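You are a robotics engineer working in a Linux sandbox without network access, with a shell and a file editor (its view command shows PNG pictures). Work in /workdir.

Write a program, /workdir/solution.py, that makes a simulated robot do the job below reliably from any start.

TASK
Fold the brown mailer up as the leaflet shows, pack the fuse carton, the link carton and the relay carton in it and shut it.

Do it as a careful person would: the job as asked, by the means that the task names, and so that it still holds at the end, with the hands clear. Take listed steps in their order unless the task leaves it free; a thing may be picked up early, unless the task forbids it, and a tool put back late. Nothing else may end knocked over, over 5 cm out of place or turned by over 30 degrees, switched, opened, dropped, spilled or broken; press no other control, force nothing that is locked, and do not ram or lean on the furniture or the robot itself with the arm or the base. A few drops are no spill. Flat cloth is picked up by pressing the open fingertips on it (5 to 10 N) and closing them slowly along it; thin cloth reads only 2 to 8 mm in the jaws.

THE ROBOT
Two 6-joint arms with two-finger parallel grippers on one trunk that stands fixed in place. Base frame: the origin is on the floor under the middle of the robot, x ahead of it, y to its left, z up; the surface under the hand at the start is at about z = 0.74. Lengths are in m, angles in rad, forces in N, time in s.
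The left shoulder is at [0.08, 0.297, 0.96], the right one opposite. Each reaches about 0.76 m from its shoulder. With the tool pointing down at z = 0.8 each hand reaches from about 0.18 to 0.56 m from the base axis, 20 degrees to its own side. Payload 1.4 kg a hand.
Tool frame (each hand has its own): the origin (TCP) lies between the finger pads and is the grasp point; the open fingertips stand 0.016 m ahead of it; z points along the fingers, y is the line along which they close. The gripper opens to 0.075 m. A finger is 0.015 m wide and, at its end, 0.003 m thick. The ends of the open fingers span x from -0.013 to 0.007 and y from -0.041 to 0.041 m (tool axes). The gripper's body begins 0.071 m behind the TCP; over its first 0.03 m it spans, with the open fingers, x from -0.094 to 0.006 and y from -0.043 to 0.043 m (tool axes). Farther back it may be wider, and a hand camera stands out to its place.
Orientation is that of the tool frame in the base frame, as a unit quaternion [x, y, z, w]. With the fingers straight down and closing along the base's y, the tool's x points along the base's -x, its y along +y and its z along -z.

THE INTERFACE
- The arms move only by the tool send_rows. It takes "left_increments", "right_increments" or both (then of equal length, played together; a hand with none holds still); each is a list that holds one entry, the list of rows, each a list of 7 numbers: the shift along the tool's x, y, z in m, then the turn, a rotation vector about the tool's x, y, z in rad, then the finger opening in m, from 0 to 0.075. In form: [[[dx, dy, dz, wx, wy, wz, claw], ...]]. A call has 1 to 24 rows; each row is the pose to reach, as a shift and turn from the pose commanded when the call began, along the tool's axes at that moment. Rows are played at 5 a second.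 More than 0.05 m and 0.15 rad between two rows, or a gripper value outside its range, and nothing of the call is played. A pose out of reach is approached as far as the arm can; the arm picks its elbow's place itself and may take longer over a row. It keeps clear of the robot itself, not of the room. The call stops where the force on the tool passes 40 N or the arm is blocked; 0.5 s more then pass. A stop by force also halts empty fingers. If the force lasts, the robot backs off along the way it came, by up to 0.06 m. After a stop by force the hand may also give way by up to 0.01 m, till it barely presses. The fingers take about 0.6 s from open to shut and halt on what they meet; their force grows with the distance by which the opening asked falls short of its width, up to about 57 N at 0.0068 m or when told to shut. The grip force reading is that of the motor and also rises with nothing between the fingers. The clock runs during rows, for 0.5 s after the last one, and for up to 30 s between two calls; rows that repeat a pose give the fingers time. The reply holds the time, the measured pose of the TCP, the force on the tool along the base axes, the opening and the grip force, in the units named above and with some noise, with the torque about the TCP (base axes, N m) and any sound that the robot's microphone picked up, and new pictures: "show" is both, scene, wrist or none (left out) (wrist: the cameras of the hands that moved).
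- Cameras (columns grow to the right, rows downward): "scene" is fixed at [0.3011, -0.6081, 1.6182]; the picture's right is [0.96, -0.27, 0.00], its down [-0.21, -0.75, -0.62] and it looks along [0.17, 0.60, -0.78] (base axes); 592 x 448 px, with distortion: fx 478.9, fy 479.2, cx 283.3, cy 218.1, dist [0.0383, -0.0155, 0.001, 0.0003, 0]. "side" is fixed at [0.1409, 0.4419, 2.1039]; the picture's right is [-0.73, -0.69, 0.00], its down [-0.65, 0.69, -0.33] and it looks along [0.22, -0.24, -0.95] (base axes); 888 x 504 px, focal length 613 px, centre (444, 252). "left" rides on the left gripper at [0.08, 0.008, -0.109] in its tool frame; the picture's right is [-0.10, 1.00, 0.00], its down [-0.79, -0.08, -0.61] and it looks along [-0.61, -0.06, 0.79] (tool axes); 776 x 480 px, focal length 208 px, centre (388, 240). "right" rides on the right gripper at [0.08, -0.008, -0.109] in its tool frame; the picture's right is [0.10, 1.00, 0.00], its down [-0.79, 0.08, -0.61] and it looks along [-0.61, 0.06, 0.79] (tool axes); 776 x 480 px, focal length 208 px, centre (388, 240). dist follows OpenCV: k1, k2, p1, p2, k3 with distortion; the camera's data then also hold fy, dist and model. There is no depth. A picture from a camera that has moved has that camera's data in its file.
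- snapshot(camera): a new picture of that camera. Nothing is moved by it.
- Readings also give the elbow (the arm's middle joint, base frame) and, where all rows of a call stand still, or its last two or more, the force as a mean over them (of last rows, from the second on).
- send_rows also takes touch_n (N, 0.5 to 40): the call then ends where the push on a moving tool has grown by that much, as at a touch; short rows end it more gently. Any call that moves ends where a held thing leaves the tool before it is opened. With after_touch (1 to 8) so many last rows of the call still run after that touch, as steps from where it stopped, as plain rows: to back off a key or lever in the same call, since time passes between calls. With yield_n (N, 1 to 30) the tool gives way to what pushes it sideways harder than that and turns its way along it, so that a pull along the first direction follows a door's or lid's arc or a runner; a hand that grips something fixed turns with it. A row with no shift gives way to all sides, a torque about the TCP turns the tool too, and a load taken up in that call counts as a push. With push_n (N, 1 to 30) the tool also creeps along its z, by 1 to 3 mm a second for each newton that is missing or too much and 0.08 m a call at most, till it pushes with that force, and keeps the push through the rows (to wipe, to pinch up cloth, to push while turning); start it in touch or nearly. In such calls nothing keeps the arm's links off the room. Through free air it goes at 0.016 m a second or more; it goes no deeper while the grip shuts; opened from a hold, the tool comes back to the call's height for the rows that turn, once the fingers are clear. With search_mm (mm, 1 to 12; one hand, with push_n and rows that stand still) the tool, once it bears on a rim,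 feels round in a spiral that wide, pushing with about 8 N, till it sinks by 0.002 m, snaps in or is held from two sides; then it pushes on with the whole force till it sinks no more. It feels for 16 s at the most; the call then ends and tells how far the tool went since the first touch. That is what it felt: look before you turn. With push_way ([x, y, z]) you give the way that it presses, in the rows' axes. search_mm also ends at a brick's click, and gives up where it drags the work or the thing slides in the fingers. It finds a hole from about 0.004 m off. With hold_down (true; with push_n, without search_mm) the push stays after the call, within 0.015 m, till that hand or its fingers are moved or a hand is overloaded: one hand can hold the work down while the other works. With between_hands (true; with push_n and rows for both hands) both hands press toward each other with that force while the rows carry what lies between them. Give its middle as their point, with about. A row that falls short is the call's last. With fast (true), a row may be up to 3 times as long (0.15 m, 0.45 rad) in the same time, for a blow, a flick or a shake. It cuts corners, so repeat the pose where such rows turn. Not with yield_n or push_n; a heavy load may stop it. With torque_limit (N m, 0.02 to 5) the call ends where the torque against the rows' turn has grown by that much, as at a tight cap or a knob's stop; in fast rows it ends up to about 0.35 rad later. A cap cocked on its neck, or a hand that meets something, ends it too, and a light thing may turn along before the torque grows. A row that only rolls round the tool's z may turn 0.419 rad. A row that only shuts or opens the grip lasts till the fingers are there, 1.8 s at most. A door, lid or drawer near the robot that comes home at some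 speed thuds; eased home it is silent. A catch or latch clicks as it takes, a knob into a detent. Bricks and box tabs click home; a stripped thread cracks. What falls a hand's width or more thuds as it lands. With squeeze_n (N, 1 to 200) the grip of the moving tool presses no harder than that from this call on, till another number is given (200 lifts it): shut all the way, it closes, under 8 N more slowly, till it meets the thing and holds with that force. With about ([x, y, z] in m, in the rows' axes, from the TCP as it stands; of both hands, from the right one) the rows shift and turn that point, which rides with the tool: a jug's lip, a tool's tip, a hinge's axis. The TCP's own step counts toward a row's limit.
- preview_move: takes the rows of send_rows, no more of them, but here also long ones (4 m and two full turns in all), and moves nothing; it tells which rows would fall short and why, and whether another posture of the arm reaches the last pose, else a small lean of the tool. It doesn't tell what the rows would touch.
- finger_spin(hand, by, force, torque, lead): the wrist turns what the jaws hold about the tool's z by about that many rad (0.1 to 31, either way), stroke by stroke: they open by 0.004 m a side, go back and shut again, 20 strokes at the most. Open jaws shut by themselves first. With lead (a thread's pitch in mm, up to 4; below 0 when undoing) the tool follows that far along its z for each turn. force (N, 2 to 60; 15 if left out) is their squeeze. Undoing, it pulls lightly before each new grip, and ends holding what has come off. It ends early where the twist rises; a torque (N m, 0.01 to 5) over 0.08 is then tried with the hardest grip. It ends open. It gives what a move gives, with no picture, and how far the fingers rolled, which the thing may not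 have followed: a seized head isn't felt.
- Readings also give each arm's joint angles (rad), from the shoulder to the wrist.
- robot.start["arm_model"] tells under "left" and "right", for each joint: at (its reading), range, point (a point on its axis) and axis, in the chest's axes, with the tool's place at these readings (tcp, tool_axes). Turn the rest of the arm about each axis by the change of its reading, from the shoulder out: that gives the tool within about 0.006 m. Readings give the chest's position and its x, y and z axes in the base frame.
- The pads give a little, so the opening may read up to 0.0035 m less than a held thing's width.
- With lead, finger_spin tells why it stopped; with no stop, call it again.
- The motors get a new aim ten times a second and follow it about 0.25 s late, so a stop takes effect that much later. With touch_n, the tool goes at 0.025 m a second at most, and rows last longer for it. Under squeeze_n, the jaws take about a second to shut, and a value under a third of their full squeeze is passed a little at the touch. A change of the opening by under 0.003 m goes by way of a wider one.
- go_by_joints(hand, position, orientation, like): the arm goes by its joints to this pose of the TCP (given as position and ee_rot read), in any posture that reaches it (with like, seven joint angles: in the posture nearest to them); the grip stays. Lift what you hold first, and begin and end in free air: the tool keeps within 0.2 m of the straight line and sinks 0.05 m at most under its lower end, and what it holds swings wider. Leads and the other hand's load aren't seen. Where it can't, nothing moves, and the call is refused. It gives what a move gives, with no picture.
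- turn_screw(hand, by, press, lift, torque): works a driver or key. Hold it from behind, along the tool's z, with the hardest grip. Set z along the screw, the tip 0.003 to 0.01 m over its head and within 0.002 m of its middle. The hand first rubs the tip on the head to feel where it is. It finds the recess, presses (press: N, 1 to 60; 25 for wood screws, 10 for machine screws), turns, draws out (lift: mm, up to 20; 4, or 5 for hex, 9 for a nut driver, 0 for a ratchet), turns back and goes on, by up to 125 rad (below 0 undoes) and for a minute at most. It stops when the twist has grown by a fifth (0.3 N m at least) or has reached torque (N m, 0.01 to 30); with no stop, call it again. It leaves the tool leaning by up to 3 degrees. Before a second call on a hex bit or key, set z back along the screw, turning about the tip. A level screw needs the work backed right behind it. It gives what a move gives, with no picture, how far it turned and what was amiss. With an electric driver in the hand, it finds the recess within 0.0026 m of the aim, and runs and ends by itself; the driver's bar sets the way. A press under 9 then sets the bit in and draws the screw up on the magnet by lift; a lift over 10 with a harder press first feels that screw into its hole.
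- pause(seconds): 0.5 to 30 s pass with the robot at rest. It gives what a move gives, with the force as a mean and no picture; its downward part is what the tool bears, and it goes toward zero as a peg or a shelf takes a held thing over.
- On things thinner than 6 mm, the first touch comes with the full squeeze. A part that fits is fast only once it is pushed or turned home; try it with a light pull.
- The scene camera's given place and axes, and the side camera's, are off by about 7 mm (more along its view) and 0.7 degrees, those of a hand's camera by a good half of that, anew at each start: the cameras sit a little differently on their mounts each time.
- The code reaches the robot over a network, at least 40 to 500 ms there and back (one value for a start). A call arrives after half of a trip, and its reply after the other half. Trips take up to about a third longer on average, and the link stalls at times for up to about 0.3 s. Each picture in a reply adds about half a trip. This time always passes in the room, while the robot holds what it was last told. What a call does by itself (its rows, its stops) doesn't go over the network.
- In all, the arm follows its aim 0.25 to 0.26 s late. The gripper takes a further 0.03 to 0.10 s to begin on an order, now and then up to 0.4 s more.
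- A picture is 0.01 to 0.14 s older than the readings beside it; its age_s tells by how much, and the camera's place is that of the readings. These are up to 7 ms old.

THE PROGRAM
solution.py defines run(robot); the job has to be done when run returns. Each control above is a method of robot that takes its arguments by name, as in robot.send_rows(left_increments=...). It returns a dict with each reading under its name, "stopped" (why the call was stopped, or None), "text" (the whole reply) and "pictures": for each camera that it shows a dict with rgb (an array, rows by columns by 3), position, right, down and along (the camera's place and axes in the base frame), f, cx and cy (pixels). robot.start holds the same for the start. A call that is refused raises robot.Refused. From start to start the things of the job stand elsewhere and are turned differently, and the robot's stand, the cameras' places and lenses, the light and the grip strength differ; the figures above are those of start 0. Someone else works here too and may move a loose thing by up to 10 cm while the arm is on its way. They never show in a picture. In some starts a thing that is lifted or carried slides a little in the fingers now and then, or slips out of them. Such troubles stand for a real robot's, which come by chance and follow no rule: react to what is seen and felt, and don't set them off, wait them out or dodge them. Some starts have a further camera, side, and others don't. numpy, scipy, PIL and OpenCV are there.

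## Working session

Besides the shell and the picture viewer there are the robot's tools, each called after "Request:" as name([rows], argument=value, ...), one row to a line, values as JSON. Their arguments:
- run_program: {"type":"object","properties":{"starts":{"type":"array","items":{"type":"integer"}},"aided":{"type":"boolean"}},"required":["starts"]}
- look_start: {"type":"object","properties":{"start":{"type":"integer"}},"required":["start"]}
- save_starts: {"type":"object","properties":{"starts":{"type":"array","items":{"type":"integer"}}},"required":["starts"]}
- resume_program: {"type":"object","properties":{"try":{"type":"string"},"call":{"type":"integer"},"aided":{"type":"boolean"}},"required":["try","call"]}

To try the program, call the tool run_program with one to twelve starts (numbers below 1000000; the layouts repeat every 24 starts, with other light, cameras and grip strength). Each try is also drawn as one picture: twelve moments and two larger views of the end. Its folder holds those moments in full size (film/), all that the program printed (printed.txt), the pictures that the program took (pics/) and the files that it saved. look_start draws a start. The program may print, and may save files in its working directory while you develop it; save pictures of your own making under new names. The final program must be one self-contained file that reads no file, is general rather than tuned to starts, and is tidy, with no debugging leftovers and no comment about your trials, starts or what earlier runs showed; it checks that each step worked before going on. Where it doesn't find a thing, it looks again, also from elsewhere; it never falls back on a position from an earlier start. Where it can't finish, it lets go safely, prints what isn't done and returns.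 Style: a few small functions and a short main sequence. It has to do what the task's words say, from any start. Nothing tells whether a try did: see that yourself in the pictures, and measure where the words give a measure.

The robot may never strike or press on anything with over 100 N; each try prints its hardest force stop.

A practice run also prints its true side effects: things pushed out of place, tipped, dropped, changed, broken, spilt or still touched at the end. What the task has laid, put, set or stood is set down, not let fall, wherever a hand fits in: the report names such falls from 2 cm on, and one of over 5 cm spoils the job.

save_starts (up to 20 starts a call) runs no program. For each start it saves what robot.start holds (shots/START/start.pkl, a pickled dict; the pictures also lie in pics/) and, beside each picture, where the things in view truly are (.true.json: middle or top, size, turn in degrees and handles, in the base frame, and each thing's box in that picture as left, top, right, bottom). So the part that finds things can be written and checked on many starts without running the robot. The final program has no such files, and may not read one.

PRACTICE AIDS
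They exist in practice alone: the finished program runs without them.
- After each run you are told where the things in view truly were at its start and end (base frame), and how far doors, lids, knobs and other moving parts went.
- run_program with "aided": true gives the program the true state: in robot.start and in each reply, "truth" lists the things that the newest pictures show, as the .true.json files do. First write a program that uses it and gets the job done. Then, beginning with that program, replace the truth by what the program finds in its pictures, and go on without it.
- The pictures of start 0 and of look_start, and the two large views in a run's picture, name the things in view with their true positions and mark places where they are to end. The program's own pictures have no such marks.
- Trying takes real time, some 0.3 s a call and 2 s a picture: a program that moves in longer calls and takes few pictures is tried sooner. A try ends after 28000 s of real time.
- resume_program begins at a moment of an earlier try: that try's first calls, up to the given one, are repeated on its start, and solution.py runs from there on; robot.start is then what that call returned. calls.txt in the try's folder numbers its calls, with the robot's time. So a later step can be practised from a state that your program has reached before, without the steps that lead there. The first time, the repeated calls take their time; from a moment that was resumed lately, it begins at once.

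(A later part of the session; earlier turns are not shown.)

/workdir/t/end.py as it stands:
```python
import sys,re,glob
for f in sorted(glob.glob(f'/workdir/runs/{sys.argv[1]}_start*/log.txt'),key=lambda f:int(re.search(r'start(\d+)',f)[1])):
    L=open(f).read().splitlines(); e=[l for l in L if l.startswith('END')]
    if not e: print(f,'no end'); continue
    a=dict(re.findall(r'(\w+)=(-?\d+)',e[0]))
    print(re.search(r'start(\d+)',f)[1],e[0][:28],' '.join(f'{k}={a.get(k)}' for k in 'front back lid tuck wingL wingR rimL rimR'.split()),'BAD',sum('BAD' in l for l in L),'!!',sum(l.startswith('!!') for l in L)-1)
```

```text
truly, at the end (base frame, m): brown mailer middle [0.299, -0.14, 0.741], turned 27.0 degrees; fuse carton middle [0.247, -0.153, 0.757], turned -66.0 degrees; brown mailer inside top [0.297, -0.136, 0.743], turned 27.0 degrees; link carton middle [0.342, -0.115, 0.755], turned -63.0 degrees; relay carton middle [0.293, -0.132, 0.758], turned -66.0 degrees; brown mailer tuck flap middle [0.294, -0.132, 0.929], turned to 52.2 degrees (shut 90.0, open 0.0); brown mailer left lid wing middle [0.209, -0.16, 0.857], turned to 97.9 degrees (shut 90.0, open 0.0); brown mailer left front ear middle [0.224, -0.215, 0.772], turned to 89.5 degrees (shut 90.0, open 0.0); brown mailer left wall top middle [0.209, -0.186, 0.805], turned to 81.3 degrees (shut 90.0, open 0.0); brown mailer front wall middle [0.325, -0.192, 0.773], turned to 90.3 degrees (shut 90.0, open 0.0); brown mailer left inner wall middle [0.213, -0.184, 0.775], turned to 98.0 degrees (shut 90.0, open 0.0); brown mailer left outer wall middle [0.206, -0.187, 0.773], turned to 89.6 degrees (shut 90.0, open 0.0); brown mailer lid middle [0.278, -0.099, 0.861], turned to 10.4 degrees (shut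 90.0, open 0.0); brown mailer left back ear middle [0.195, -0.157, 0.771], turned to 89.5 degrees (shut 90.0, open 0.0); brown mailer right lid wing middle [0.374, -0.075, 0.857], turned to 78.1 degrees (shut 90.0, open 0.0); brown mailer right front ear middle [0.403, -0.124, 0.772], turned to 89.5 degrees (shut 90.0, open 0.0)
truly, parts that move: brown mailer left wall top turns from 90 (shut) to 0 (open) degrees: -0 at the start, -0.1 to 90.2 on the way, 81.3 at the end; brown mailer left inner wall turns from 90 (shut) to 0 (open) degrees: -0 at the start, -0.1 to 109.5 on the way, 98 at the end; brown mailer left outer wall turns from 90 (shut) to 0 (open) degrees: -0 at the start, -0.2 to 90.5 on the way, 89.6 at the end; brown mailer left back ear turns from 90 (shut) to 0 (open) degrees: 0 at the start, -3.1 to 145 on the way, 89.5 at the end; brown mailer left front ear turns from 90 (shut) to 0 (open) degrees: -0 at the start, -4.7 to 154.3 on the way, 89.5 at the end; brown mailer left lid wing turns from 90 (shut) to 0 (open) degrees: 0 at the start, 0 to 166.5 on the way, 97.9 at the end; brown mailer back wall turns from 90 (shut) to 0 (open) degrees: -0 at the start, -0 to 136.6 on the way, 91.2 at the end; brown mailer lid turns from 90 (shut) to 0 (open) degrees: -0 at the start, -22.4 to 23.3 on the way, 10.4 at the end
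park: stopped in row 4 (left hand): the held thing left the tool; the commanded pose is now the measured one
shut: stopped in row 5 (left hand): the force on the tool passed its limit at 46 N (the readings are from after the stop); the commanded pose is now the measured one
shut: the lid has come up again
shut: the right hand cannot reach [449. -56. 864.]
shut: the right hand cannot reach [449. -56. 864.]
Stopped, as shut keeps going wrong. Not done: shutting the mailer.

start 66: the program ran to its end; ended at 1225 s after 657 calls; force stops 0; side effects: none; picture: runs/074_start66/film.png
truly, at the start (base frame, m): brown mailer middle [0.409, -0.043, 0.741], turned -93.0 degrees; fuse carton middle [0.433, 0.261, 0.754], turned -68.0 degrees; brown mailer inside top [0.413, -0.043, 0.743], turned -93.0 degrees; link carton middle [0.328, -0.363, 0.752], turned -79.0 degrees; relay carton middle [0.325, 0.262, 0.755], turned -172.0 degrees; brown mailer right front ear middle [0.313, -0.165, 0.741], turned to -0.0 degrees (shut 90.0, open 0.0); brown mailer front wall middle [0.319, -0.038, 0.741], turned to 0.0 degrees (shut 90.0, open 0.0); brown mailer right outer wall middle [0.402, -0.178, 0.741], turned to -0.0 degrees (shut 90.0, open 0.0); brown mailer right wall top middle [0.4, -0.213, 0.741], turned to 0.0 degrees (shut 90.0, open 0.0); brown mailer left front ear middle [0.326, 0.087, 0.741], turned to -0.0 degrees (shut 90.0, open 0.0); brown mailer right inner wall middle [0.398, -0.247, 0.741], turned to 0.0 degrees (shut 90.0, open 0.0); brown mailer left outer wall middle [0.416, 0.092, 0.741], turned to -0.0 degrees (shut 90.0, open 0.0); brown mailer left wall top middle [0.418, 0.126, 0.741], turned to 0.0 degrees (shut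 90.0, open 0.0); brown mailer left inner wall middle [0.419, 0.161, 0.741], turned to 0.0 degrees (shut 90.0, open 0.0); brown mailer right back ear middle [0.491, -0.174, 0.741], turned to 0.0 degrees (shut 90.0, open 0.0); brown mailer back wall middle [0.499, -0.048, 0.741], turned to -0.0 degrees (shut 90.0, open 0.0)
truly, at the end (base frame, m): brown mailer middle [0.428, 0.006, 0.741], turned -91.0 degrees; fuse carton middle [0.43, 0.059, 0.757], turned -1.0 degrees; brown mailer inside top [0.432, 0.006, 0.743], turned -91.0 degrees; link carton middle [0.43, -0.04, 0.755], turned -1.0 degrees; relay carton middle [0.431, 0.01, 0.758], turned 179.0 degrees; brown mailer left wall top middle [0.429, 0.107, 0.804], turned to 93.7 degrees (shut 90.0, open 0.0); brown mailer right wall top middle [0.427, -0.094, 0.804], turned to 93.1 degrees (shut 90.0, open 0.0); brown mailer left front ear middle [0.396, 0.107, 0.772], turned to 89.5 degrees (shut 90.0, open 0.0); brown mailer right front ear middle [0.394, -0.093, 0.772], turned to 89.5 degrees (shut 90.0, open 0.0); brown mailer left outer wall middle [0.429, 0.11, 0.773], turned to 89.6 degrees (shut 90.0, open 0.0); brown mailer right outer wall middle [0.427, -0.097, 0.773], turned to 89.6 degrees (shut 90.0, open 0.0); brown mailer left inner wall middle [0.429, 0.103, 0.773], turned to 85.6 degrees (shut 90.0, open 0.0); brown mailer left lid wing middle [0.429, 0.095, 0.779], turned to 97.7 degrees (shut 90.0, open 0.0); brown mailer right inner wall middle [0.427, -0.09, 0.773], turned to 86.3 degrees (shut 90.0, open 0.0); brown mailer right lid wing middle [0.428, -0.083, 0.779], turned to 96.9 degrees (shut 90.0, open 0.0); brown mailer left back ear middle [0.461, 0.106, 0.771], turned to 89.5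 degrees (shut 90.0, open 0.0)
truly, parts that move: brown mailer right front ear turns from 90 (shut) to 0 (open) degrees: -0 at the start, -4.9 to 153.8 on the way, 89.5 at the end; brown mailer front wall turns from 90 (shut) to 0 (open) degrees: 0 at the start, 0 to 138.1 on the way, 89.1 at the end; brown mailer right outer wall turns from 90 (shut) to 0 (open) degrees: -0 at the start, -0 to 90.5 on the way, 89.6 at the end; brown mailer right wall top turns from 90 (shut) to 0 (open) degrees: 0 at the start, -0.1 to 94 on the way, 93.1 at the end; brown mailer left front ear turns from 90 (shut) to 0 (open) degrees: -0 at the start, -4.9 to 152.4 on the way, 89.5 at the end; brown mailer right inner wall turns from 90 (shut) to 0 (open) degrees: 0 at the start, -0.1 to 110.7 on the way, 86.3 at the end; brown mailer left outer wall turns from 90 (shut) to 0 (open) degrees: -0 at the start, -0.1 to 90.4 on the way, 89.6 at the end; brown mailer left wall top turns from 90 (shut) to 0 (open) degrees: 0 at the start, -0.3 to 99.1 on the way, 93.7 at the end
park: stopped in row 12 (right hand): the held thing left the tool; the commanded pose is now the measured one
pack: stopped in row 4 (left hand): the held thing left the tool; the commanded pose is now the measured one
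The mailer is folded, packed and shut.

start 67: the program ran to its end; ended at 1216 s after 635 calls; force stops 0; side effects: none; picture: runs/074_start67/film.png
truly, at the start (base frame, m): brown mailer middle [0.429, 0.076, 0.741], turned -76.0 degrees; fuse carton middle [0.302, 0.408, 0.754], turned -177.0 degrees; brown mailer inside top [0.433, 0.077, 0.743], turned -76.0 degrees; link carton middle [0.36, -0.314, 0.752], turned -162.0 degrees; relay carton middle [0.505, 0.317, 0.755], turned 155.0 degrees; brown mailer left inner wall middle [0.38, 0.274, 0.741], turned to 0.0 degrees (shut 90.0, open 0.0); brown mailer left front ear middle [0.312, 0.177, 0.741], turned to -0.0 degrees (shut 90.0, open 0.0); brown mailer left wall top middle [0.388, 0.241, 0.741], turned to 0.0 degrees (shut 90.0, open 0.0); brown mailer right front ear middle [0.372, -0.068, 0.741], turned to -0.0 degrees (shut 90.0, open 0.0); brown mailer left outer wall middle [0.397, 0.207, 0.741], turned to -0.0 degrees (shut 90.0, open 0.0); brown mailer front wall middle [0.341, 0.054, 0.741], turned to 0.0 degrees (shut 90.0, open 0.0); brown mailer right outer wall middle [0.461, -0.055, 0.741], turned to -0.0 degrees (shut 90.0, open 0.0); brown mailer left back ear middle [0.485, 0.22, 0.741], turned to 0.0 degrees (shut 90.0, open 0.0); brown mailer right wall top middle [0.47, -0.089, 0.741], turned to 0.0 degrees (shut 90.0, open 0.0); brown mailer right inner wall middle [0.478, -0.123, 0.741], turned to 0.0 degrees (shut 90.0, open 0.0); brown mailer back wall middle [0.517, 0.097, 0.741], turned to -0.0 degrees (shut 90.0, open 0.0)
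truly, at the end (base frame, m): brown mailer middle [0.418, 0.003, 0.741], turned -88.0 degrees; fuse carton middle [0.418, 0.054, 0.757], turned -178.0 degrees; link carton middle [0.424, -0.044, 0.755], turned -178.0 degrees; relay carton middle [0.421, 0.007, 0.758], turned -178.0 degrees; brown mailer left wall top middle [0.415, 0.103, 0.805], turned to 81.6 degrees (shut 90.0, open 0.0); brown mailer left front ear middle [0.382, 0.102, 0.772], turned to 89.5 degrees (shut 90.0, open 0.0); brown mailer left outer wall middle [0.415, 0.107, 0.773], turned to 89.6 degrees (shut 90.0, open 0.0); brown mailer right wall top middle [0.422, -0.097, 0.804], turned to 90.8 degrees (shut 90.0, open 0.0); brown mailer left inner wall middle [0.415, 0.099, 0.774], turned to 97.7 degrees (shut 90.0, open 0.0); brown mailer left lid wing middle [0.416, 0.091, 0.779], turned to 98.8 degrees (shut 90.0, open 0.0); brown mailer right outer wall middle [0.422, -0.1, 0.773], turned to 89.6 degrees (shut 90.0, open 0.0); brown mailer left back ear middle [0.447, 0.104, 0.771], turned to 89.5 degrees (shut 90.0, open 0.0); brown mailer right inner wall middle [0.422, -0.093, 0.773], turned to 88.5 degrees (shut 90.0, open 0.0); brown mailer right lid wing middle [0.422, -0.087, 0.779], turned to 93.4 degrees (shut 90.0, open 0.0); brown mailer right back ear middle [0.454, -0.096, 0.771], turned to 89.5 degrees (shut 90.0, open 0.0); brown mailer lid middle [0.419, 0.003, 0.802], turned to 91.0 degrees (shut 90.0, open 0.0)
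truly, parts that move: brown mailer left inner wall turns from 90 (shut) to 0 (open) degrees: 0 at the start, -0.1 to 107.8 on the way, 97.7 at the end; brown mailer left front ear turns from 90 (shut) to 0 (open) degrees: -0 at the start, -4.4 to 154.1 on the way, 89.5 at the end; brown mailer left wall top turns from 90 (shut) to 0 (open) degrees: 0 at the start, -0.1 to 90.8 on the way, 81.6 at the end; brown mailer right front ear turns from 90 (shut) to 0 (open) degrees: -0 at the start, -4.4 to 152.9 on the way, 89.5 at the end; brown mailer left outer wall turns from 90 (shut) to 0 (open) degrees: -0 at the start, -0 to 90.5 on the way, 89.6 at the end; brown mailer front wall turns from 90 (shut) to 0 (open) degrees: 0 at the start, 0 to 137.7 on the way, 89.1 at the end; brown mailer right outer wall turns from 90 (shut) to 0 (open) degrees: -0 at the start, -0 to 90.5 on the way, 89.6 at the end; brown mailer left back ear turns from 90 (shut) to 0 (open) degrees: 0 at the start, -3.7 to 143.9 on the way, 89.5 at the end
park: the link carton is not in the fingers
The mailer is folded, packed and shut.

start 68: the program ran to its end; ended at 1311 s after 590 calls; force stops 0; side effects: none; picture: runs/074_start68/film.png
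truly, at the start (base frame, m): brown mailer middle [0.455, -0.161, 0.741], turned -51.0 degrees; fuse carton middle [0.423, 0.071, 0.754], turned -82.0 degrees; brown mailer inside top [0.458, -0.158, 0.743], turned -51.0 degrees; link carton middle [0.355, -0.493, 0.752], turned 85.0 degrees; relay carton middle [0.409, 0.203, 0.755], turned -111.0 degrees; brown mailer left inner wall middle [0.328, -0.001, 0.741], turned to 0.0 degrees (shut 90.0, open 0.0); brown mailer front wall middle [0.384, -0.217, 0.741], turned to 0.0 degrees (shut 90.0, open 0.0); brown mailer left wall top middle [0.349, -0.028, 0.741], turned to 0.0 degrees (shut 90.0, open 0.0); brown mailer left front ear middle [0.306, -0.118, 0.741], turned to -0.0 degrees (shut 90.0, open 0.0); brown mailer left outer wall middle [0.371, -0.055, 0.741], turned to -0.0 degrees (shut 90.0, open 0.0); brown mailer right front ear middle [0.464, -0.315, 0.741], turned to -0.0 degrees (shut 90.0, open 0.0); brown mailer left back ear middle [0.446, -0.007, 0.741], turned to 0.0 degrees (shut 90.0, open 0.0); brown mailer right outer wall middle [0.539, -0.267, 0.741], turned to -0.0 degrees (shut 90.0, open 0.0); brown mailer back wall middle [0.526, -0.104, 0.741], turned to -0.0 degrees (shut 90.0, open 0.0); brown mailer right wall top middle [0.561, -0.294, 0.741], turned to 0.0 degrees (shut 90.0, open 0.0); brown mailer left lid wing middle [0.524, 0.042, 0.741], turned to 0.0 degrees (shut 90.0, open 0.0)
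truly, at the end (base frame, m): brown mailer middle [0.424, -0.005, 0.741], turned -88.0 degrees; link carton middle [0.429, -0.055, 0.755], turned 4.0 degrees; relay carton middle [0.423, -0.002, 0.758], turned -178.0 degrees; brown mailer right wall top middle [0.428, -0.105, 0.805], turned to 89.5 degrees (shut 90.0, open 0.0); brown mailer left wall top middle [0.421, 0.095, 0.805], turned to 81.5 degrees (shut 90.0, open 0.0); brown mailer left front ear middle [0.387, 0.094, 0.773], turned to 89.5 degrees (shut 90.0, open 0.0); brown mailer right outer wall middle [0.428, -0.108, 0.773], turned to 89.6 degrees (shut 90.0, open 0.0); brown mailer left outer wall middle [0.421, 0.099, 0.773], turned to 89.6 degrees (shut 90.0, open 0.0); brown mailer right inner wall middle [0.427, -0.101, 0.774], turned to 89.9 degrees (shut 90.0, open 0.0); brown mailer left inner wall middle [0.421, 0.091, 0.775], turned to 97.8 degrees (shut 90.0, open 0.0); brown mailer right lid wing middle [0.428, -0.095, 0.779], turned to 93.7 degrees (shut 90.0, open 0.0); brown mailer left lid wing middle [0.422, 0.083, 0.779], turned to 98.9 degrees (shut 90.0, open 0.0); brown mailer left back ear middle [0.453, 0.096, 0.771], turned to 89.5 degrees (shut 90.0, open 0.0); brown mailer right back ear middle [0.46, -0.104, 0.771], turned to 89.5 degrees (shut 90.0, open 0.0); brown mailer front wall middle [0.364, -0.007, 0.773], turned to 87.5 degrees (shut 90.0, open 0.0); brown mailer tuck flap middle [0.368, -0.007, 0.772], turned to 88.5 degrees (shut 90.0, open 0.0)
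truly, parts that move: brown mailer left inner wall turns from 90 (shut) to 0 (open) degrees: 0 at the start, -0.1 to 107.1 on the way, 97.8 at the end; brown mailer front wall turns from 90 (shut) to 0 (open) degrees: 0 at the start, 0 to 139 on the way, 87.5 at the end; brown mailer left wall top turns from 90 (shut) to 0 (open) degrees: 0 at the start, -0.1 to 92 on the way, 81.5 at the end; brown mailer left front ear turns from 90 (shut) to 0 (open) degrees: -0 at the start, -6.4 to 155.2 on the way, 89.5 at the end; brown mailer left outer wall turns from 90 (shut) to 0 (open) degrees: -0 at the start, -0.1 to 90.5 on the way, 89.6 at the end; brown mailer right front ear turns from 90 (shut) to 0 (open) degrees: -0 at the start, -6.4 to 153.3 on the way, 89.7 at the end; brown mailer left back ear turns from 90 (shut) to 0 (open) degrees: 0 at the start, -2.7 to 147.1 on the way, 89.5 at the end; brown mailer right outer wall turns from 90 (shut) to 0 (open) degrees: -0 at the start, -0.1 to 90.5 on the way, 89.6 at the end
The mailer is folded, packed and shut.

start 69: the program ran to its end; ended at 1218 s after 579 calls; force stops 0; side effects: none; picture: runs/074_start69/film.png
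truly, at the start (base frame, m): brown mailer middle [0.485, -0.091, 0.741], turned -122.0 degrees; fuse carton middle [0.35, 0.235, 0.754], turned -156.0 degrees; brown mailer inside top [0.489, -0.093, 0.743], turned -122.0 degrees; link carton middle [0.509, -0.382, 0.752], turned 3.0 degrees; relay carton middle [0.456, 0.3, 0.755], turned -86.0 degrees; brown mailer right front ear middle [0.343, -0.151, 0.741], turned to -0.0 degrees (shut 90.0, open 0.0); brown mailer right wall top middle [0.396, -0.235, 0.741], turned to 0.0 degrees (shut 90.0, open 0.0); brown mailer right outer wall middle [0.415, -0.206, 0.741], turned to -0.0 degrees (shut 90.0, open 0.0); brown mailer right inner wall middle [0.378, -0.264, 0.741], turned to 0.0 degrees (shut 90.0, open 0.0); brown mailer left front ear middle [0.476, 0.064, 0.741], turned to -0.0 degrees (shut 90.0, open 0.0); brown mailer front wall middle [0.409, -0.043, 0.741], turned to 0.0 degrees (shut 90.0, open 0.0); brown mailer right back ear middle [0.495, -0.245, 0.741], turned to 0.0 degrees (shut 90.0, open 0.0); brown mailer back wall middle [0.563, -0.138, 0.741], turned to -0.0 degrees (shut 90.0, open 0.0); brown mailer left outer wall middle [0.556, 0.024, 0.741], turned to -0.0 degrees (shut 90.0, open 0.0); brown mailer left wall top middle [0.575, 0.054, 0.741], turned to 0.0 degrees (shut 90.0, open 0.0); brown mailer right lid wing middle [0.578, -0.283, 0.741], turned to 0.0 degrees (shut 90.0, open 0.0)
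truly, at the end (base frame, m): brown mailer middle [0.416, 0.003, 0.741], turned -88.0 degrees; fuse carton middle [0.415, 0.055, 0.757], turned -179.0 degrees; brown mailer inside top [0.42, 0.003, 0.743], turned -88.0 degrees; link carton middle [0.418, -0.043, 0.755], turned 3.0 degrees; brown mailer left wall top middle [0.412, 0.103, 0.804], turned to 91.2 degrees (shut 90.0, open 0.0); brown mailer right wall top middle [0.42, -0.097, 0.805], turned to 87.4 degrees (shut 90.0, open 0.0); brown mailer left front ear middle [0.379, 0.101, 0.772], turned to 89.5 degrees (shut 90.0, open 0.0); brown mailer right front ear middle [0.386, -0.099, 0.772], turned to 89.7 degrees (shut 90.0, open 0.0); brown mailer left outer wall middle [0.412, 0.106, 0.773], turned to 89.6 degrees (shut 90.0, open 0.0); brown mailer left inner wall middle [0.412, 0.099, 0.773], turned to 88.1 degrees (shut 90.0, open 0.0); brown mailer right outer wall middle [0.42, -0.101, 0.773], turned to 89.6 degrees (shut 90.0, open 0.0); brown mailer left lid wing middle [0.413, 0.091, 0.779], turned to 98.8 degrees (shut 90.0, open 0.0); brown mailer right inner wall middle [0.419, -0.094, 0.774], turned to 91.9 degrees (shut 90.0, open 0.0); brown mailer left back ear middle [0.444, 0.104, 0.771], turned to 89.5 degrees (shut 90.0, open 0.0); brown mailer right lid wing middle [0.42, -0.086, 0.779], turned to 97.6 degrees (shut 90.0, open 0.0); brown mailer lid middle [0.416, 0.003, 0.802], turned to 91.1 degrees (shut 90.0, open 0.0)
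truly, parts that move: brown mailer right front ear turns from 90 (shut) to 0 (open) degrees: -0 at the start, -6.2 to 153.5 on the way, 89.7 at the end; brown mailer right wall top turns from 90 (shut) to 0 (open) degrees: 0 at the start, -0.1 to 92.2 on the way, 87.4 at the end; brown mailer right outer wall turns from 90 (shut) to 0 (open) degrees: -0 at the start, -0.3 to 90.5 on the way, 89.6 at the end; brown mailer right inner wall turns from 90 (shut) to 0 (open) degrees: 0 at the start, -0.1 to 111.3 on the way, 91.9 at the end; brown mailer left front ear turns from 90 (shut) to 0 (open) degrees: -0 at the start, -6.2 to 152.8 on the way, 89.5 at the end; brown mailer front wall turns from 90 (shut) to 0 (open) degrees: 0 at the start, 0 to 138.9 on the way, 89.1 at the end; brown mailer right back ear turns from 90 (shut) to 0 (open) degrees: 0 at the start, -2.7 to 145.7 on the way, 89.6 at the end; brown mailer back wall turns from 90 (shut) to 0 (open) degrees: -0 at the start, -0.1 to 136.3 on the way, 91.2 at the end
The mailer is folded, packed and shut.

start 70: the program ran to its end; ended at 1177 s after 624 calls; force stops 0; side effects: none; picture: runs/074_start70/film.png
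truly, at the start (base frame, m): brown mailer middle [0.454, 0.046, 0.741], turned -89.0 degrees; fuse carton middle [0.479, 0.416, 0.754], turned -91.0 degrees; brown mailer inside top [0.458, 0.046, 0.743], turned -89.0 degrees; link carton middle [0.613, -0.283, 0.752], turned -21.0 degrees; relay carton middle [0.624, 0.507, 0.755], turned 13.0 degrees; brown mailer right front ear middle [0.367, -0.082, 0.741], turned to -0.0 degrees (shut 90.0, open 0.0); brown mailer front wall middle [0.364, 0.044, 0.741], turned to 0.0 degrees (shut 90.0, open 0.0); brown mailer right outer wall middle [0.456, -0.089, 0.741], turned to -0.0 degrees (shut 90.0, open 0.0); brown mailer right wall top middle [0.456, -0.124, 0.741], turned to 0.0 degrees (shut 90.0, open 0.0); brown mailer left front ear middle [0.363, 0.171, 0.741], turned to -0.0 degrees (shut 90.0, open 0.0); brown mailer right inner wall middle [0.457, -0.158, 0.741], turned to 0.0 degrees (shut 90.0, open 0.0); brown mailer left outer wall middle [0.452, 0.181, 0.741], turned to -0.0 degrees (shut 90.0, open 0.0); brown mailer right back ear middle [0.545, -0.079, 0.741], turned to 0.0 degrees (shut 90.0, open 0.0); brown mailer back wall middle [0.545, 0.047, 0.741], turned to -0.0 degrees (shut 90.0, open 0.0); brown mailer left wall top middle [0.451, 0.216, 0.741], turned to 0.0 degrees (shut 90.0, open 0.0); brown mailer left inner wall middle [0.451, 0.25, 0.741], turned to 0.0 degrees (shut 90.0, open 0.0)
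truly, at the end (base frame, m): brown mailer middle [0.326, -0.063, 0.741], turned -22.0 degrees; fuse carton middle [0.282, -0.032, 0.757], turned -115.0 degrees; brown mailer inside top [0.328, -0.059, 0.743], turned -22.0 degrees; link carton middle [0.372, -0.078, 0.755], turned 68.0 degrees; relay carton middle [0.324, -0.055, 0.758], turned 67.0 degrees; brown mailer front wall middle [0.304, -0.117, 0.773], turned to 90.2 degrees (shut 90.0, open 0.0); brown mailer tuck flap middle [0.33, -0.053, 0.93], turned to 51.8 degrees (shut 90.0, open 0.0); brown mailer right front ear middle [0.407, -0.13, 0.772], turned to 89.5 degrees (shut 90.0, open 0.0); brown mailer right wall top middle [0.419, -0.1, 0.804], turned to 93.6 degrees (shut 90.0, open 0.0); brown mailer right lid wing middle [0.425, -0.076, 0.857], turned to 79.0 degrees (shut 90.0, open 0.0); brown mailer right inner wall middle [0.416, -0.099, 0.773], turned to 85.7 degrees (shut 90.0, open 0.0); brown mailer right outer wall middle [0.422, -0.101, 0.773], turned to 89.6 degrees (shut 90.0, open 0.0); brown mailer lid middle [0.344, -0.019, 0.861], turned to 9.8 degrees (shut 90.0, open 0.0); brown mailer left front ear middle [0.221, -0.056, 0.772], turned to 89.5 degrees (shut 90.0, open 0.0); brown mailer left lid wing middle [0.254, -0.008, 0.857], turned to 100.1 degrees (shut 90.0, open 0.0); brown mailer right back ear middle [0.431, -0.07, 0.771], turned to 89.5 degrees (shut 90.0, open 0.0)
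truly, parts that move: brown mailer right front ear turns from 90 (shut) to 0 (open) degrees: -0 at the start, -5.1 to 153 on the way, 89.5 at the end; brown mailer front wall turns from 90 (shut) to 0 (open) degrees: 0 at the start, 0 to 138.2 on the way, 90.2 at the end; brown mailer right outer wall turns from 90 (shut) to 0 (open) degrees: -0 at the start, -0.1 to 90.5 on the way, 89.6 at the end; brown mailer right wall top turns from 90 (shut) to 0 (open) degrees: 0 at the start, 0 to 99 on the way, 93.6 at the end; brown mailer left front ear turns from 90 (shut) to 0 (open) degrees: -0 at the start, -5.1 to 153.6 on the way, 89.5 at the end; brown mailer right inner wall turns from 90 (shut) to 0 (open) degrees: 0 at the start, -0.1 to 110.8 on the way, 85.7 at the end; brown mailer left outer wall turns from 90 (shut) to 0 (open) degrees: -0 at the start, -1.6 to 90.5 on the way, 89.6 at the end; brown mailer right back ear turns from 90 (shut) to 0 (open) degrees: 0 at the start, -1.3 to 142.4 on the way, 89.5 at the end
shut: the tuck flap has caught on something
shut: the right hand cannot reach [174.  -1. 864.]
shut: the right hand cannot reach [174.  -1. 864.]
shut: the right hand cannot reach [174.  -1. 864.]
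Stopped, as shut keeps going wrong. Not done: shutting the mailer.

start 71: the program ran to its end; ended at 1263 s after 625 calls; force stops 0; side effects: none; picture: runs/074_start71/film.png
truly, at the start (base frame, m): brown mailer middle [0.429, 0.007, 0.741], turned -96.0 degrees; fuse carton middle [0.483, 0.275, 0.754], turned -171.0 degrees; brown mailer inside top [0.433, 0.007, 0.743], turned -96.0 degrees; link carton middle [0.553, -0.25, 0.752], turned -48.0 degrees; relay carton middle [0.58, 0.295, 0.755], turned 110.0 degrees; brown mailer right front ear middle [0.327, -0.11, 0.741], turned to -0.0 degrees (shut 90.0, open 0.0); brown mailer front wall middle [0.339, 0.016, 0.741], turned to 0.0 degrees (shut 90.0, open 0.0); brown mailer right outer wall middle [0.415, -0.127, 0.741], turned to -0.0 degrees (shut 90.0, open 0.0); brown mailer right wall top middle [0.412, -0.162, 0.741], turned to 0.0 degrees (shut 90.0, open 0.0); brown mailer right inner wall middle [0.408, -0.196, 0.741], turned to 0.0 degrees (shut 90.0, open 0.0); brown mailer right back ear middle [0.505, -0.128, 0.741], turned to 0.0 degrees (shut 90.0, open 0.0); brown mailer back wall middle [0.519, -0.002, 0.741], turned to -0.0 degrees (shut 90.0, open 0.0); brown mailer left front ear middle [0.353, 0.141, 0.741], turned to -0.0 degrees (shut 90.0, open 0.0); brown mailer left outer wall middle [0.442, 0.141, 0.741], turned to -0.0 degrees (shut 90.0, open 0.0); brown mailer left wall top middle [0.446, 0.176, 0.741], turned to 0.0 degrees (shut 90.0, open 0.0); brown mailer right lid wing middle [0.597, -0.126, 0.741], turned to 0.0 degrees (shut 90.0, open 0.0)
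truly, at the end (base frame, m): brown mailer middle [0.413, -0.004, 0.741], turned -89.0 degrees; fuse carton middle [0.414, 0.049, 0.757], turned -179.0 degrees; brown mailer inside top [0.417, -0.004, 0.743], turned -89.0 degrees; link carton middle [0.416, -0.05, 0.755], turned 2.0 degrees; relay carton middle [0.415, 0.002, 0.758], turned -179.0 degrees; brown mailer left wall top middle [0.41, 0.096, 0.805], turned to 89.7 degrees (shut 90.0, open 0.0); brown mailer right wall top middle [0.415, -0.104, 0.805], turned to 82.6 degrees (shut 90.0, open 0.0); brown mailer left front ear middle [0.377, 0.096, 0.772], turned to 89.5 degrees (shut 90.0, open 0.0); brown mailer right front ear middle [0.382, -0.105, 0.772], turned to 89.6 degrees (shut 90.0, open 0.0); brown mailer left outer wall middle [0.41, 0.1, 0.773], turned to 89.6 degrees (shut 90.0, open 0.0); brown mailer left inner wall middle [0.41, 0.093, 0.774], turned to 89.7 degrees (shut 90.0, open 0.0); brown mailer right outer wall middle [0.415, -0.107, 0.773], turned to 89.6 degrees (shut 90.0, open 0.0); brown mailer left lid wing middle [0.411, 0.085, 0.779], turned to 99.0 degrees (shut 90.0, open 0.0); brown mailer right inner wall middle [0.415, -0.1, 0.774], turned to 96.7 degrees (shut 90.0, open 0.0); brown mailer right lid wing middle [0.415, -0.093, 0.779], turned to 97.7 degrees (shut 90.0, open 0.0); brown mailer left back ear middle [0.442, 0.097, 0.771], turned to 89.5 degrees (shut 90.0, open 0.0)
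truly, parts that move: brown mailer right front ear turns from 90 (shut) to 0 (open) degrees: -0 at the start, -6.1 to 154 on the way, 89.6 at the end; brown mailer front wall turns from 90 (shut) to 0 (open) degrees: 0 at the start, 0 to 138.8 on the way, 89.1 at the end; brown mailer right outer wall turns from 90 (shut) to 0 (open) degrees: -0 at the start, -0.7 to 90.6 on the way, 89.6 at the end; brown mailer right wall top turns from 90 (shut) to 0 (open) degrees: 0 at the start, -0.1 to 92.3 on the way, 82.6 at the end; brown mailer right inner wall turns from 90 (shut) to 0 (open) degrees: 0 at the start, -0.1 to 109.6 on the way, 96.7 at the end; brown mailer right back ear turns from 90 (shut) to 0 (open) degrees: 0 at the start, -2.6 to 144.9 on the way, 89.5 at the end; brown mailer back wall turns from 90 (shut) to 0 (open) degrees: -0 at the start, -0.1 to 136.3 on the way, 91.2 at the end; brown mailer left front ear turns from 90 (shut) to 0 (open) degrees: -0 at the start, -6.1 to 153.2 on the way, 89.5 at the end
park: stopped in row 4 (left hand): the held thing left the tool; the commanded pose is now the measured one
The mailer is folded, packed and shut.
```

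```bash
cd /workdir; mv exp/src_073 exp/src_074; mv exp/solution_073.py exp/solution_074.py; python3 t/end.py 074; for s in 64 65 70; do echo "---- $s"; awk '/== shut/{f=1} f' runs/074_start$s/log.txt | cut -c1-190 | head -60; done; echo; tail -22 runs/074_start63/log.txt | cut -c1-150
```

```text
60 END 589 1254s real 3226s (43 front=89 back=91 lid=91 tuck=88 wingL=98 wingR=98 rimL=90 rimR=83 BAD 0 !! 0
61 END 607 1222s real 3076s (41 front=90 back=91 lid=90 tuck=90 wingL=98 wingR=98 rimL=80 rimR=93 BAD 0 !! 0
62 END 613 1189s real 3152s (40 front=89 back=91 lid=91 tuck=88 wingL=98 wingR=98 rimL=91 rimR=92 BAD 0 !! 0
63 END 161 167s real 550s (423, front=0 back=-0 lid=-0 tuck=-0 wingL=0 wingR=0 rimL=0 rimR=0 BAD 0 !! 4
64 END 735 1582s real 3583s (43 front=90 back=91 lid=91 tuck=88 wingL=97 wingR=99 rimL=88 rimR=92 BAD 0 !! 3
65 END 659 1214s real 3204s (29 front=90 back=91 lid=10 tuck=52 wingL=98 wingR=78 rimL=81 rimR=94 BAD 3 !! 5
66 END 657 1224s real 3191s (42 front=89 back=91 lid=91 tuck=88 wingL=98 wingR=97 rimL=94 rimR=93 BAD 0 !! 2
67 END 635 1215s real 3124s (41 front=89 back=91 lid=91 tuck=89 wingL=99 wingR=93 rimL=82 rimR=91 BAD 1 !! 1
68 END 590 1309s real 3152s (42 front=88 back=91 lid=91 tuck=88 wingL=99 wingR=94 rimL=82 rimR=90 BAD 0 !! 0
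69 END 579 1216s real 3022s (41 front=89 back=91 lid=91 tuck=88 wingL=99 wingR=98 rimL=91 rimR=87 BAD 0 !! 0
70 END 624 1177s real 3018s (32 front=90 back=91 lid=10 tuck=52 wingL=100 wingR=79 rimL=80 rimR=94 BAD 3 !! 4
71 END 625 1261s real 3088s (41 front=89 back=91 lid=91 tuck=89 wingL=99 wingR=98 rimL=90 rimR=83 BAD 0 !! 1
---- 64
578 == shut -1 1231s
579 1235s left r e[-1 1 0] F[1 -3 0] g25.5  back=84 wingL=99
584    look 466 0.41 [0. 1. 0.]   
588 1250s holds r e[3 -1 -6] F[5 -2 21] g10.4  innerR=92 rimR=88 frontER=91
592    look 429 0.51 [ 3. -1.  1.]   
595 1263s upright l e[0 3 -1] F[0 5 9] g2.1 (426, -4, -90, 0) lid=6 tuck=4
596 1267s tuck bent l e[1 -2 2] F[-1 -2 4] g2.1  innerR=91 lid=-20 tuck=102
598 1272s left l e[0 0 0] F[2 1 -1] g40.4  lid=1 tuck=52
602    look 457 0.36 [ 3. -2.  0.]   
604 1286s lead (47, 12, -5) l e[1 10 1] F[-1 4 1] g0.2  rimR=90 lid=42
605 1288s lead (48, 14, -5) l e[2 5 1] F[1 4 1] g51.6  back=91 lid=44 tuck=57
606 1290s lead (50, 26, 19) l e[0 -4 0] F[2 -1 2] g50.5  lid=51 tuck=81
607 1292s lead (53, 36, 28) l e[0 -9 -4] F[0 -2 4] g42.0 (426, -3, -90, 0) lid=58 tuck=98
608 1294s lead (71, 37, 44) l e[2 -4 -1] F[-3 -8 9] g42.2 (435, -4, -93, 0) innerR=90 lid=72 tuck=92
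609 1296s lead (82, 36, 20) l e[1 -2 0] F[-1 -5 3] g37.5  lid=81 tuck=61
610 1297s lead (87, 34, 0) l e[1 1 1] F[-1 -4 2] g37.1  lid=85 tuck=54
611 1299s lead (90, 34, -3) l e[0 0 1] F[-1 -3 11] g37.0  lid=87 tuck=43
613 1299s pressed l e[0 0 1] F[-1 -3 11] g37.0  
617 1329s squared l e[-3 3 -2] F[-4 9 2] g0.0 (428, -3, -91, 0) innerR=88 rimR=92 lid=54 tuck=42
625    look 791 0.44 [ 0. -0.  1.]   
626 1343s shut l e[-1 1 0] F[0 2 1] g59.9 (429, 1, -91, 0) rimR=91 tuck=44
!! 626 shut: the lid has come up again
632    look 785 0.42 [ 0. -0.  1.]   
636    look 406 0.46 [-1.  1.  1.]   
640 1362s holds r e[3 -1 -6] F[6 -1 20] g10.2 (429, 3, -91, 0) rimR=92
644    look 382 0.42 [ 2. -2.  1.]   
648 1380s upright l e[-2 -3 -4] F[1 1 3] g1.8  lid=1 tuck=40
649 1384s tuck bent l e[1 -2 1] F[-2 -3 6] g1.8  back=87 lid=-25 tuck=104
651 1389s left l e[0 1 0] F[2 1 0] g39.9  lid=4 tuck=55
655    look 457 0.37 [ 4. -2.  1.] lid-4  
657 1402s lead (47, 12, -5) l e[0 6 1] F[0 4 2] g0.2 (429, 4, -91, 0) lid=50
658 1404s lead (48, 14, -5) l e[1 6 1] F[1 3 1] g51.8  lid=48 tuck=56
659 1406s lead (50, 26, 19) l e[-1 -3 -1] F[1 0 1] g50.5  lid=56 tuck=77
660 1408s lead (53, 36, 28) l e[-1 -9 -4] F[0 -3 4] g42.2  lid=62 tuck=94
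661 1410s lead (71, 37, 44) l e[0 -4 -1] F[-4 -8 10] g41.9 (438, 3, -95, 0) lid=77 tuck=84
662 1413s lead (82, 36, 20) l e[-1 0 2] F[0 0 3] g37.5 (439, 3, -95, 0) lid=83 tuck=60
663 1415s lead (87, 34, 0) l e[-1 2 1] F[-3 -5 5] g37.7  lid=88 tuck=49
664 1417s lead (90, 34, -3) l e[0 0 1] F[-3 -4 14] g37.7  lid=89 tuck=33
666 1417s pressed l e[0 0 1] F[-3 -4 14] g37.7  
670 1447s squared l e[0 6 1] F[-4 7 3] g0.1 (436, 4, -93, 0) innerR=87 back=91 lid=55 tuck=44
678    look 783 0.49 [0. 1. 0.]   
679 1461s shut l e[1 0 -1] F[0 2 0] g60.1 (436, 8, -93, 0) frontER=90 tuck=46
!! 679 shut: the lid has come up again
685    look 773 0.43 [0. 0. 0.] front-3  
689    look 410 0.49 [-1.  1. -0.]   
693 1479s holds r e[2 0 -6] F[8 -2 22] g10.2 (436, 14, -93, 0) 
697    look 368 0.41 [ 2. -2.  0.]   
701 1498s upright l e[-1 -3 -4] F[0 -3 2] g1.9 (437, 15, -93, 0) lid=2 tuck=42
702 1502s tuck bent l e[0 -1 0] F[0 -2 4] g1.9  lid=-30 tuck=105 wingL=98
704 1507s left l e[0 1 0] F[1 1 -1] g39.8  lid=-2 tuck=56
708    look 461 0.44 [ 3. -2.  0.]   
710 1520s lead (47, 12, -5) l e[1 4 0] F[1 5 1] g0.0  lid=46
711 1522s lead (48, 14, -5) l e[0 5 2] F[1 6 0] g51.8  lid=44 tuck=58
712 1524s lead (50, 26, 19) l e[0 -4 -2] F[2 3 1] g49.8  lid=52 tuck=82
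713 1526s lead (53, 36, 28) l e[-1 -8 -5] F[-1 -6 2] g44.8  lid=58 tuck=100
714 1528s lead (71, 37, 44) l e[0 0 -1] F[-1 -4 4] g45.2  lid=69 tuck=110
  # 715 {'stopped in row 5 (left hand)': 'the held thing left the tool; the commanded pose is now the measured one'} stopped in row 5 (left hand): the held thing left the tool; the commanded
716 1532s lead (82, 36, 20) l e[-2 1 0] F[-2 -3 0] g37.9 (437, 16, -93, 0) lid=81 tuck=98
717 1534s lead (87, 34, 0) l e[-1 4 2] F[-2 -4 2] g37.9  lid=84 tuck=95
718 1536s lead (90, 34, -3) l e[-2 1 -4] F[-1 -3 5] g38.4  front=90 lid=92 tuck=88
---- 65
555 == shut -1 1040s
556 1043s left r e[1 -1 -1] F[-1 1 -2] g25.6  wingL=98 back=84 lid=-2
561    look 508 0.43 [-2.  1. -0.] front+3  
565 1055s holds r e[2 -2 -6] F[5 -1 21] g9.7 (428, 1, -91, 0) backER=91 frontER=91 outerR=90 rimR=83 innerR=96
569    look 459 0.37 [ 3. -1. -0.]   
572 1066s upright l e[-1 3 -1] F[-1 -2 2] g2.2 (429, 1, -91, 0) lid=7 tuck=3 rimR=86 innerR=93
573 1070s tuck bent l e[1 -1 2] F[-2 -1 5] g2.2  lid=-22 tuck=105
575 1074s left l e[1 1 0] F[1 2 -1] g39.9  lid=-0 tuck=52
579    look 500 0.38 [ 3. -2. -1.] tuck+3  
581 1086s lead (47, 12, -5) l e[5 35 13] F[-2 8 7] g0.1 (428, 1, -91, 0) back=91 lid=22 backER=90 frontER=90 rimR=95 innerR=86
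582 1088s lead (48, 14, -5) l e[5 28 10] F[-1 10 5] g51.4 (364, -9, -56, 0) 
583 1089s lead (50, 26, 19) l e[5 30 24] F[-7 6 11] g49.9 (363, -9, -56, 0) wingR=76
584 1091s lead (53, 36, 28) l e[4 33 32] F[-10  1 16] g40.6 (363, -10, -56, 0) outerR=90 rimR=96 innerR=85
  # 585 {'stopped in row 5 (left hand)': 'the force on the tool passed its limit at 46 N (the readings are from after the stop); the commanded pose is now the measured one'} stopped in row 5
!! 585 shut: stopped in row 5 (left hand): the force on the tool passed its limit at 46 N (the readings are from after the stop); the commanded pose is now the measured one
599    look 527 0.65 [-3. -1. -1.]   
603    look 375 0.56 [-3.  2. -1.] lid+3  
607 1122s holds r e[1 -2 -5] F[3 0 20] g10.4 (333, -4, -48, 0) lid=10 wingR=78 rimR=94 innerR=86
611    look 324 0.23 [-1.  1. -0.]   
614 1133s upright l e[1 -4 -5] F[-4 1 1] g2.1 (331, -2, -48, 1) lid=4 tuck=45
615 1137s tuck bent l e[0 -1 3] F[-7 -3 6] g2.1 (331, -3, -48, 0) back=85 lid=-20 tuck=102
617 1141s left l e[0 0 -1] F[1 -3 -1] g40.2 (330, -3, -48, 0) lid=-0 tuck=54
621    look 371 0.41 [-1. -1.  0.] lid-6 back+3 tuck+4  
623 1152s lead (47, 12, -5) l e[6 13 6] F[-2 5 6] g0.2 (307, -21, -34, 0) back=91 lid=22
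624 1154s lead (48, 14, -5) l e[3 13 2] F[0 4 3] g51.9 (281, -69, -5, 0) rimR=95
625 1156s lead (50, 26, 19) l e[-4 8 0] F[-4 3 2] g49.5 (280, -81, 1, 0) lid=21 tuck=53 innerR=85
626 1157s lead (53, 36, 28) l e[3 0 7] F[-11  0 13] g41.4 (280, -93, 8, 0) lid=23
627 1159s lead (71, 37, 44) l e[34 -3 37] F[-13 -1 33] g40.2 (299, -139, 27, 0) wingR=77 rimR=96 innerR=84
628 1161s lead (82, 36, 20) l e[1 0 0] F[-2 1 1] g38.3 (300, -139, 27, 0) lid=20 rimR=95 innerR=85
629 1163s lead (87, 34, 0) l e[-5 0 -3] F[-1 -1 -1] g37.9 (300, -140, 27, 0) lid=14
630 1164s lead (90, 34, -3) l e[-10 -3 -6] F[-1 -1 1] g37.9  lid=12
632 1164s pressed l e[-10 -3 -6] F[-1 -1 1] g37.9  
636 1192s squared l e[-1 -26 -1] F[-1 0 1] g0.0 (299, -140, 27, 0) lid=10 front=90
644    look 487 0.75 [0. 2. 0.] tuck+37 BAD 
645 1204s shut l e[-1 0 0] F[-2 1 0] g60.0  rimR=94
!! 645 shut: the lid has come up again
651    look 487 0.72 [-0.  3.  0.] front-3 tuck+37 BAD 
!! 651 shut: the right hand cannot reach [449. -56. 864.]
657    look 488 0.75 [-0.  3.  0.] front-3 tuck+38 BAD 
!! 657 shut: the right hand cannot reach [449. -56. 864.]
!! 659 Stopped, as shut keeps going wrong. Not done: shutting the mailer.
END 659 1214s real 3204s (299, -140, 27, 0) {'fuse carton': (247, -153, 757, -66, 0), 'link carton': (342, -115, 755, -63, 0), 'relay carton': (293, -132, 758, -66, 0)} rimL=81 innerL=98 out
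---- 70
567 == shut -1 1094s
568 1096s left r e[1 0 0] F[1 -1 -1] g25.5  back=84 wingL=100
573    look 740 0.6 [0. 1. 0.]   
577 1110s holds r e[1 1 -5] F[3 -3 21] g9.0 (420, 5, -89, 0) frontER=91 outerR=90 backER=91 lid=-1
581    look 547 0.54 [3. 1. 1.]   
584 1120s upright l e[0 2 -1] F[-4 -5 3] g2.1 (420, 6, -89, 0) lid=6 tuck=4
585 1124s tuck bent l e[1 -1 1] F[-6 -2 6] g2.1 (421, 6, -89, 0) lid=-24 tuck=106
587 1128s left l e[0 0 0] F[1 2 0] g39.9 (420, 6, -89, 0) lid=-2 tuck=53
591    look 556 0.45 [ 4. -0.  0.] tuck+5  
593 1140s lead (47, 12, -5) l e[6 33 13] F[-1 10 6] g0.0  rimR=94 innerR=86 backER=90 back=91 lid=22
594 1142s lead (48, 14, -5) l e[0 19 4] F[-2 7 3] g52.1 (350, -13, -49, 0) frontER=90
595 1144s lead (50, 26, 19) l e[0 20 12] F[-6 4 9] g49.3 (348, -14, -48, 0) outerR=90 rimR=95 innerR=85 wingR=77
596 1146s lead (53, 36, 28) l e[3 21 21] F[-11 -1 14] g40.9 (343, -20, -44, 0) 
597 1148s lead (71, 37, 44) l e[27 29 60] F[-13 -7 26] g39.9 (329, -60, -22, 0) 
598 1149s lead (82, 36, 20) l e[27 23 31] F[-8 -1 22] g37.6 (328, -62, -21, 0) 
!! 598 shut: the tuck flap has caught on something
610    look 324 0.5 [   1.   -0. -180.] lid+11 front-4 back-9 tuck+7 BAD 
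!! 610 shut: the right hand cannot reach [174.  -1. 864.]
616    look 329 0.5 [   1.   -0. -180.] lid+12 front-5 back-10 tuck+6 BAD 
!! 616 shut: the right hand cannot reach [174.  -1. 864.]
622    look 326 0.45 [   1.   -0. -180.] lid+13 front-5 back-11 tuck+5 BAD 
!! 622 shut: the right hand cannot reach [174.  -1. 864.]
!! 624 Stopped, as shut keeps going wrong. Not done: shutting the mailer.
END 624 1177s real 3018s (326, -63, -22, 0) {'fuse carton': (282, -32, 757, -115, 0), 'link carton': (372, -78, 755, 68, 0), 'relay carton': (324, -55, 758, 67, 0)} frontER=90 front=90 outer

102    locate relay 2 (373, 314, 755, 166, 0) None
!! 102 park: the relay carton is no longer there
111    look 718 0.22 [-0.  0.  0.]   
116    locate relay 3 (373, 314, 755, 166, 0) [-1. -1.  1.]
116    locate fuse  3 (539, 384, 754, 1, 0) [-1. -1.  0.]
116    locate link  3 (544, -384, 752, 1, 0) [9. 1. 1.]
120    locate relay 2 (373, 314, 755, 166, 0) None
!! 120 park: the relay carton is no longer there
129    look 722 0.2 [-0. -0.  0.]   
134    locate relay 3 (373, 314, 755, 166, 0) [-0. -1.  3.]
134    locate fuse  3 (539, 384, 754, 1, 0) [-1. -1.  1.]
134    locate link  3 (544, -384, 752, 1, 0) [ 9.  1. -1.]
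138    locate relay 2 (373, 314, 755, 166, 0) None
!! 138 park: the relay carton is no longer there
147    look 732 0.2 [-0.  1. -0.]   
152    locate relay 3 (373, 314, 755, 166, 0) [-1. -1. -0.]
152    locate fuse  3 (539, 384, 754, 1, 0) [-1. -1.  0.]
152    locate link  3 (544, -384, 752, 1, 0) [ 4. -3. -1.]
156    locate relay 2 (373, 314, 755, 166, 0) None
!! 156 park: the relay carton is no longer there
!! 161 Stopped, as park keeps going wrong. Not done: folding the mailer up, packing the cartons, shutting the mailer.
END 161 167s real 550s (423, 19, -111, 0) {'fuse carton': (539, 384, 754, 1, 0), 'link carton': (544, -384, 752, 1, 0), 'relay carton': (373, 314, 755
```

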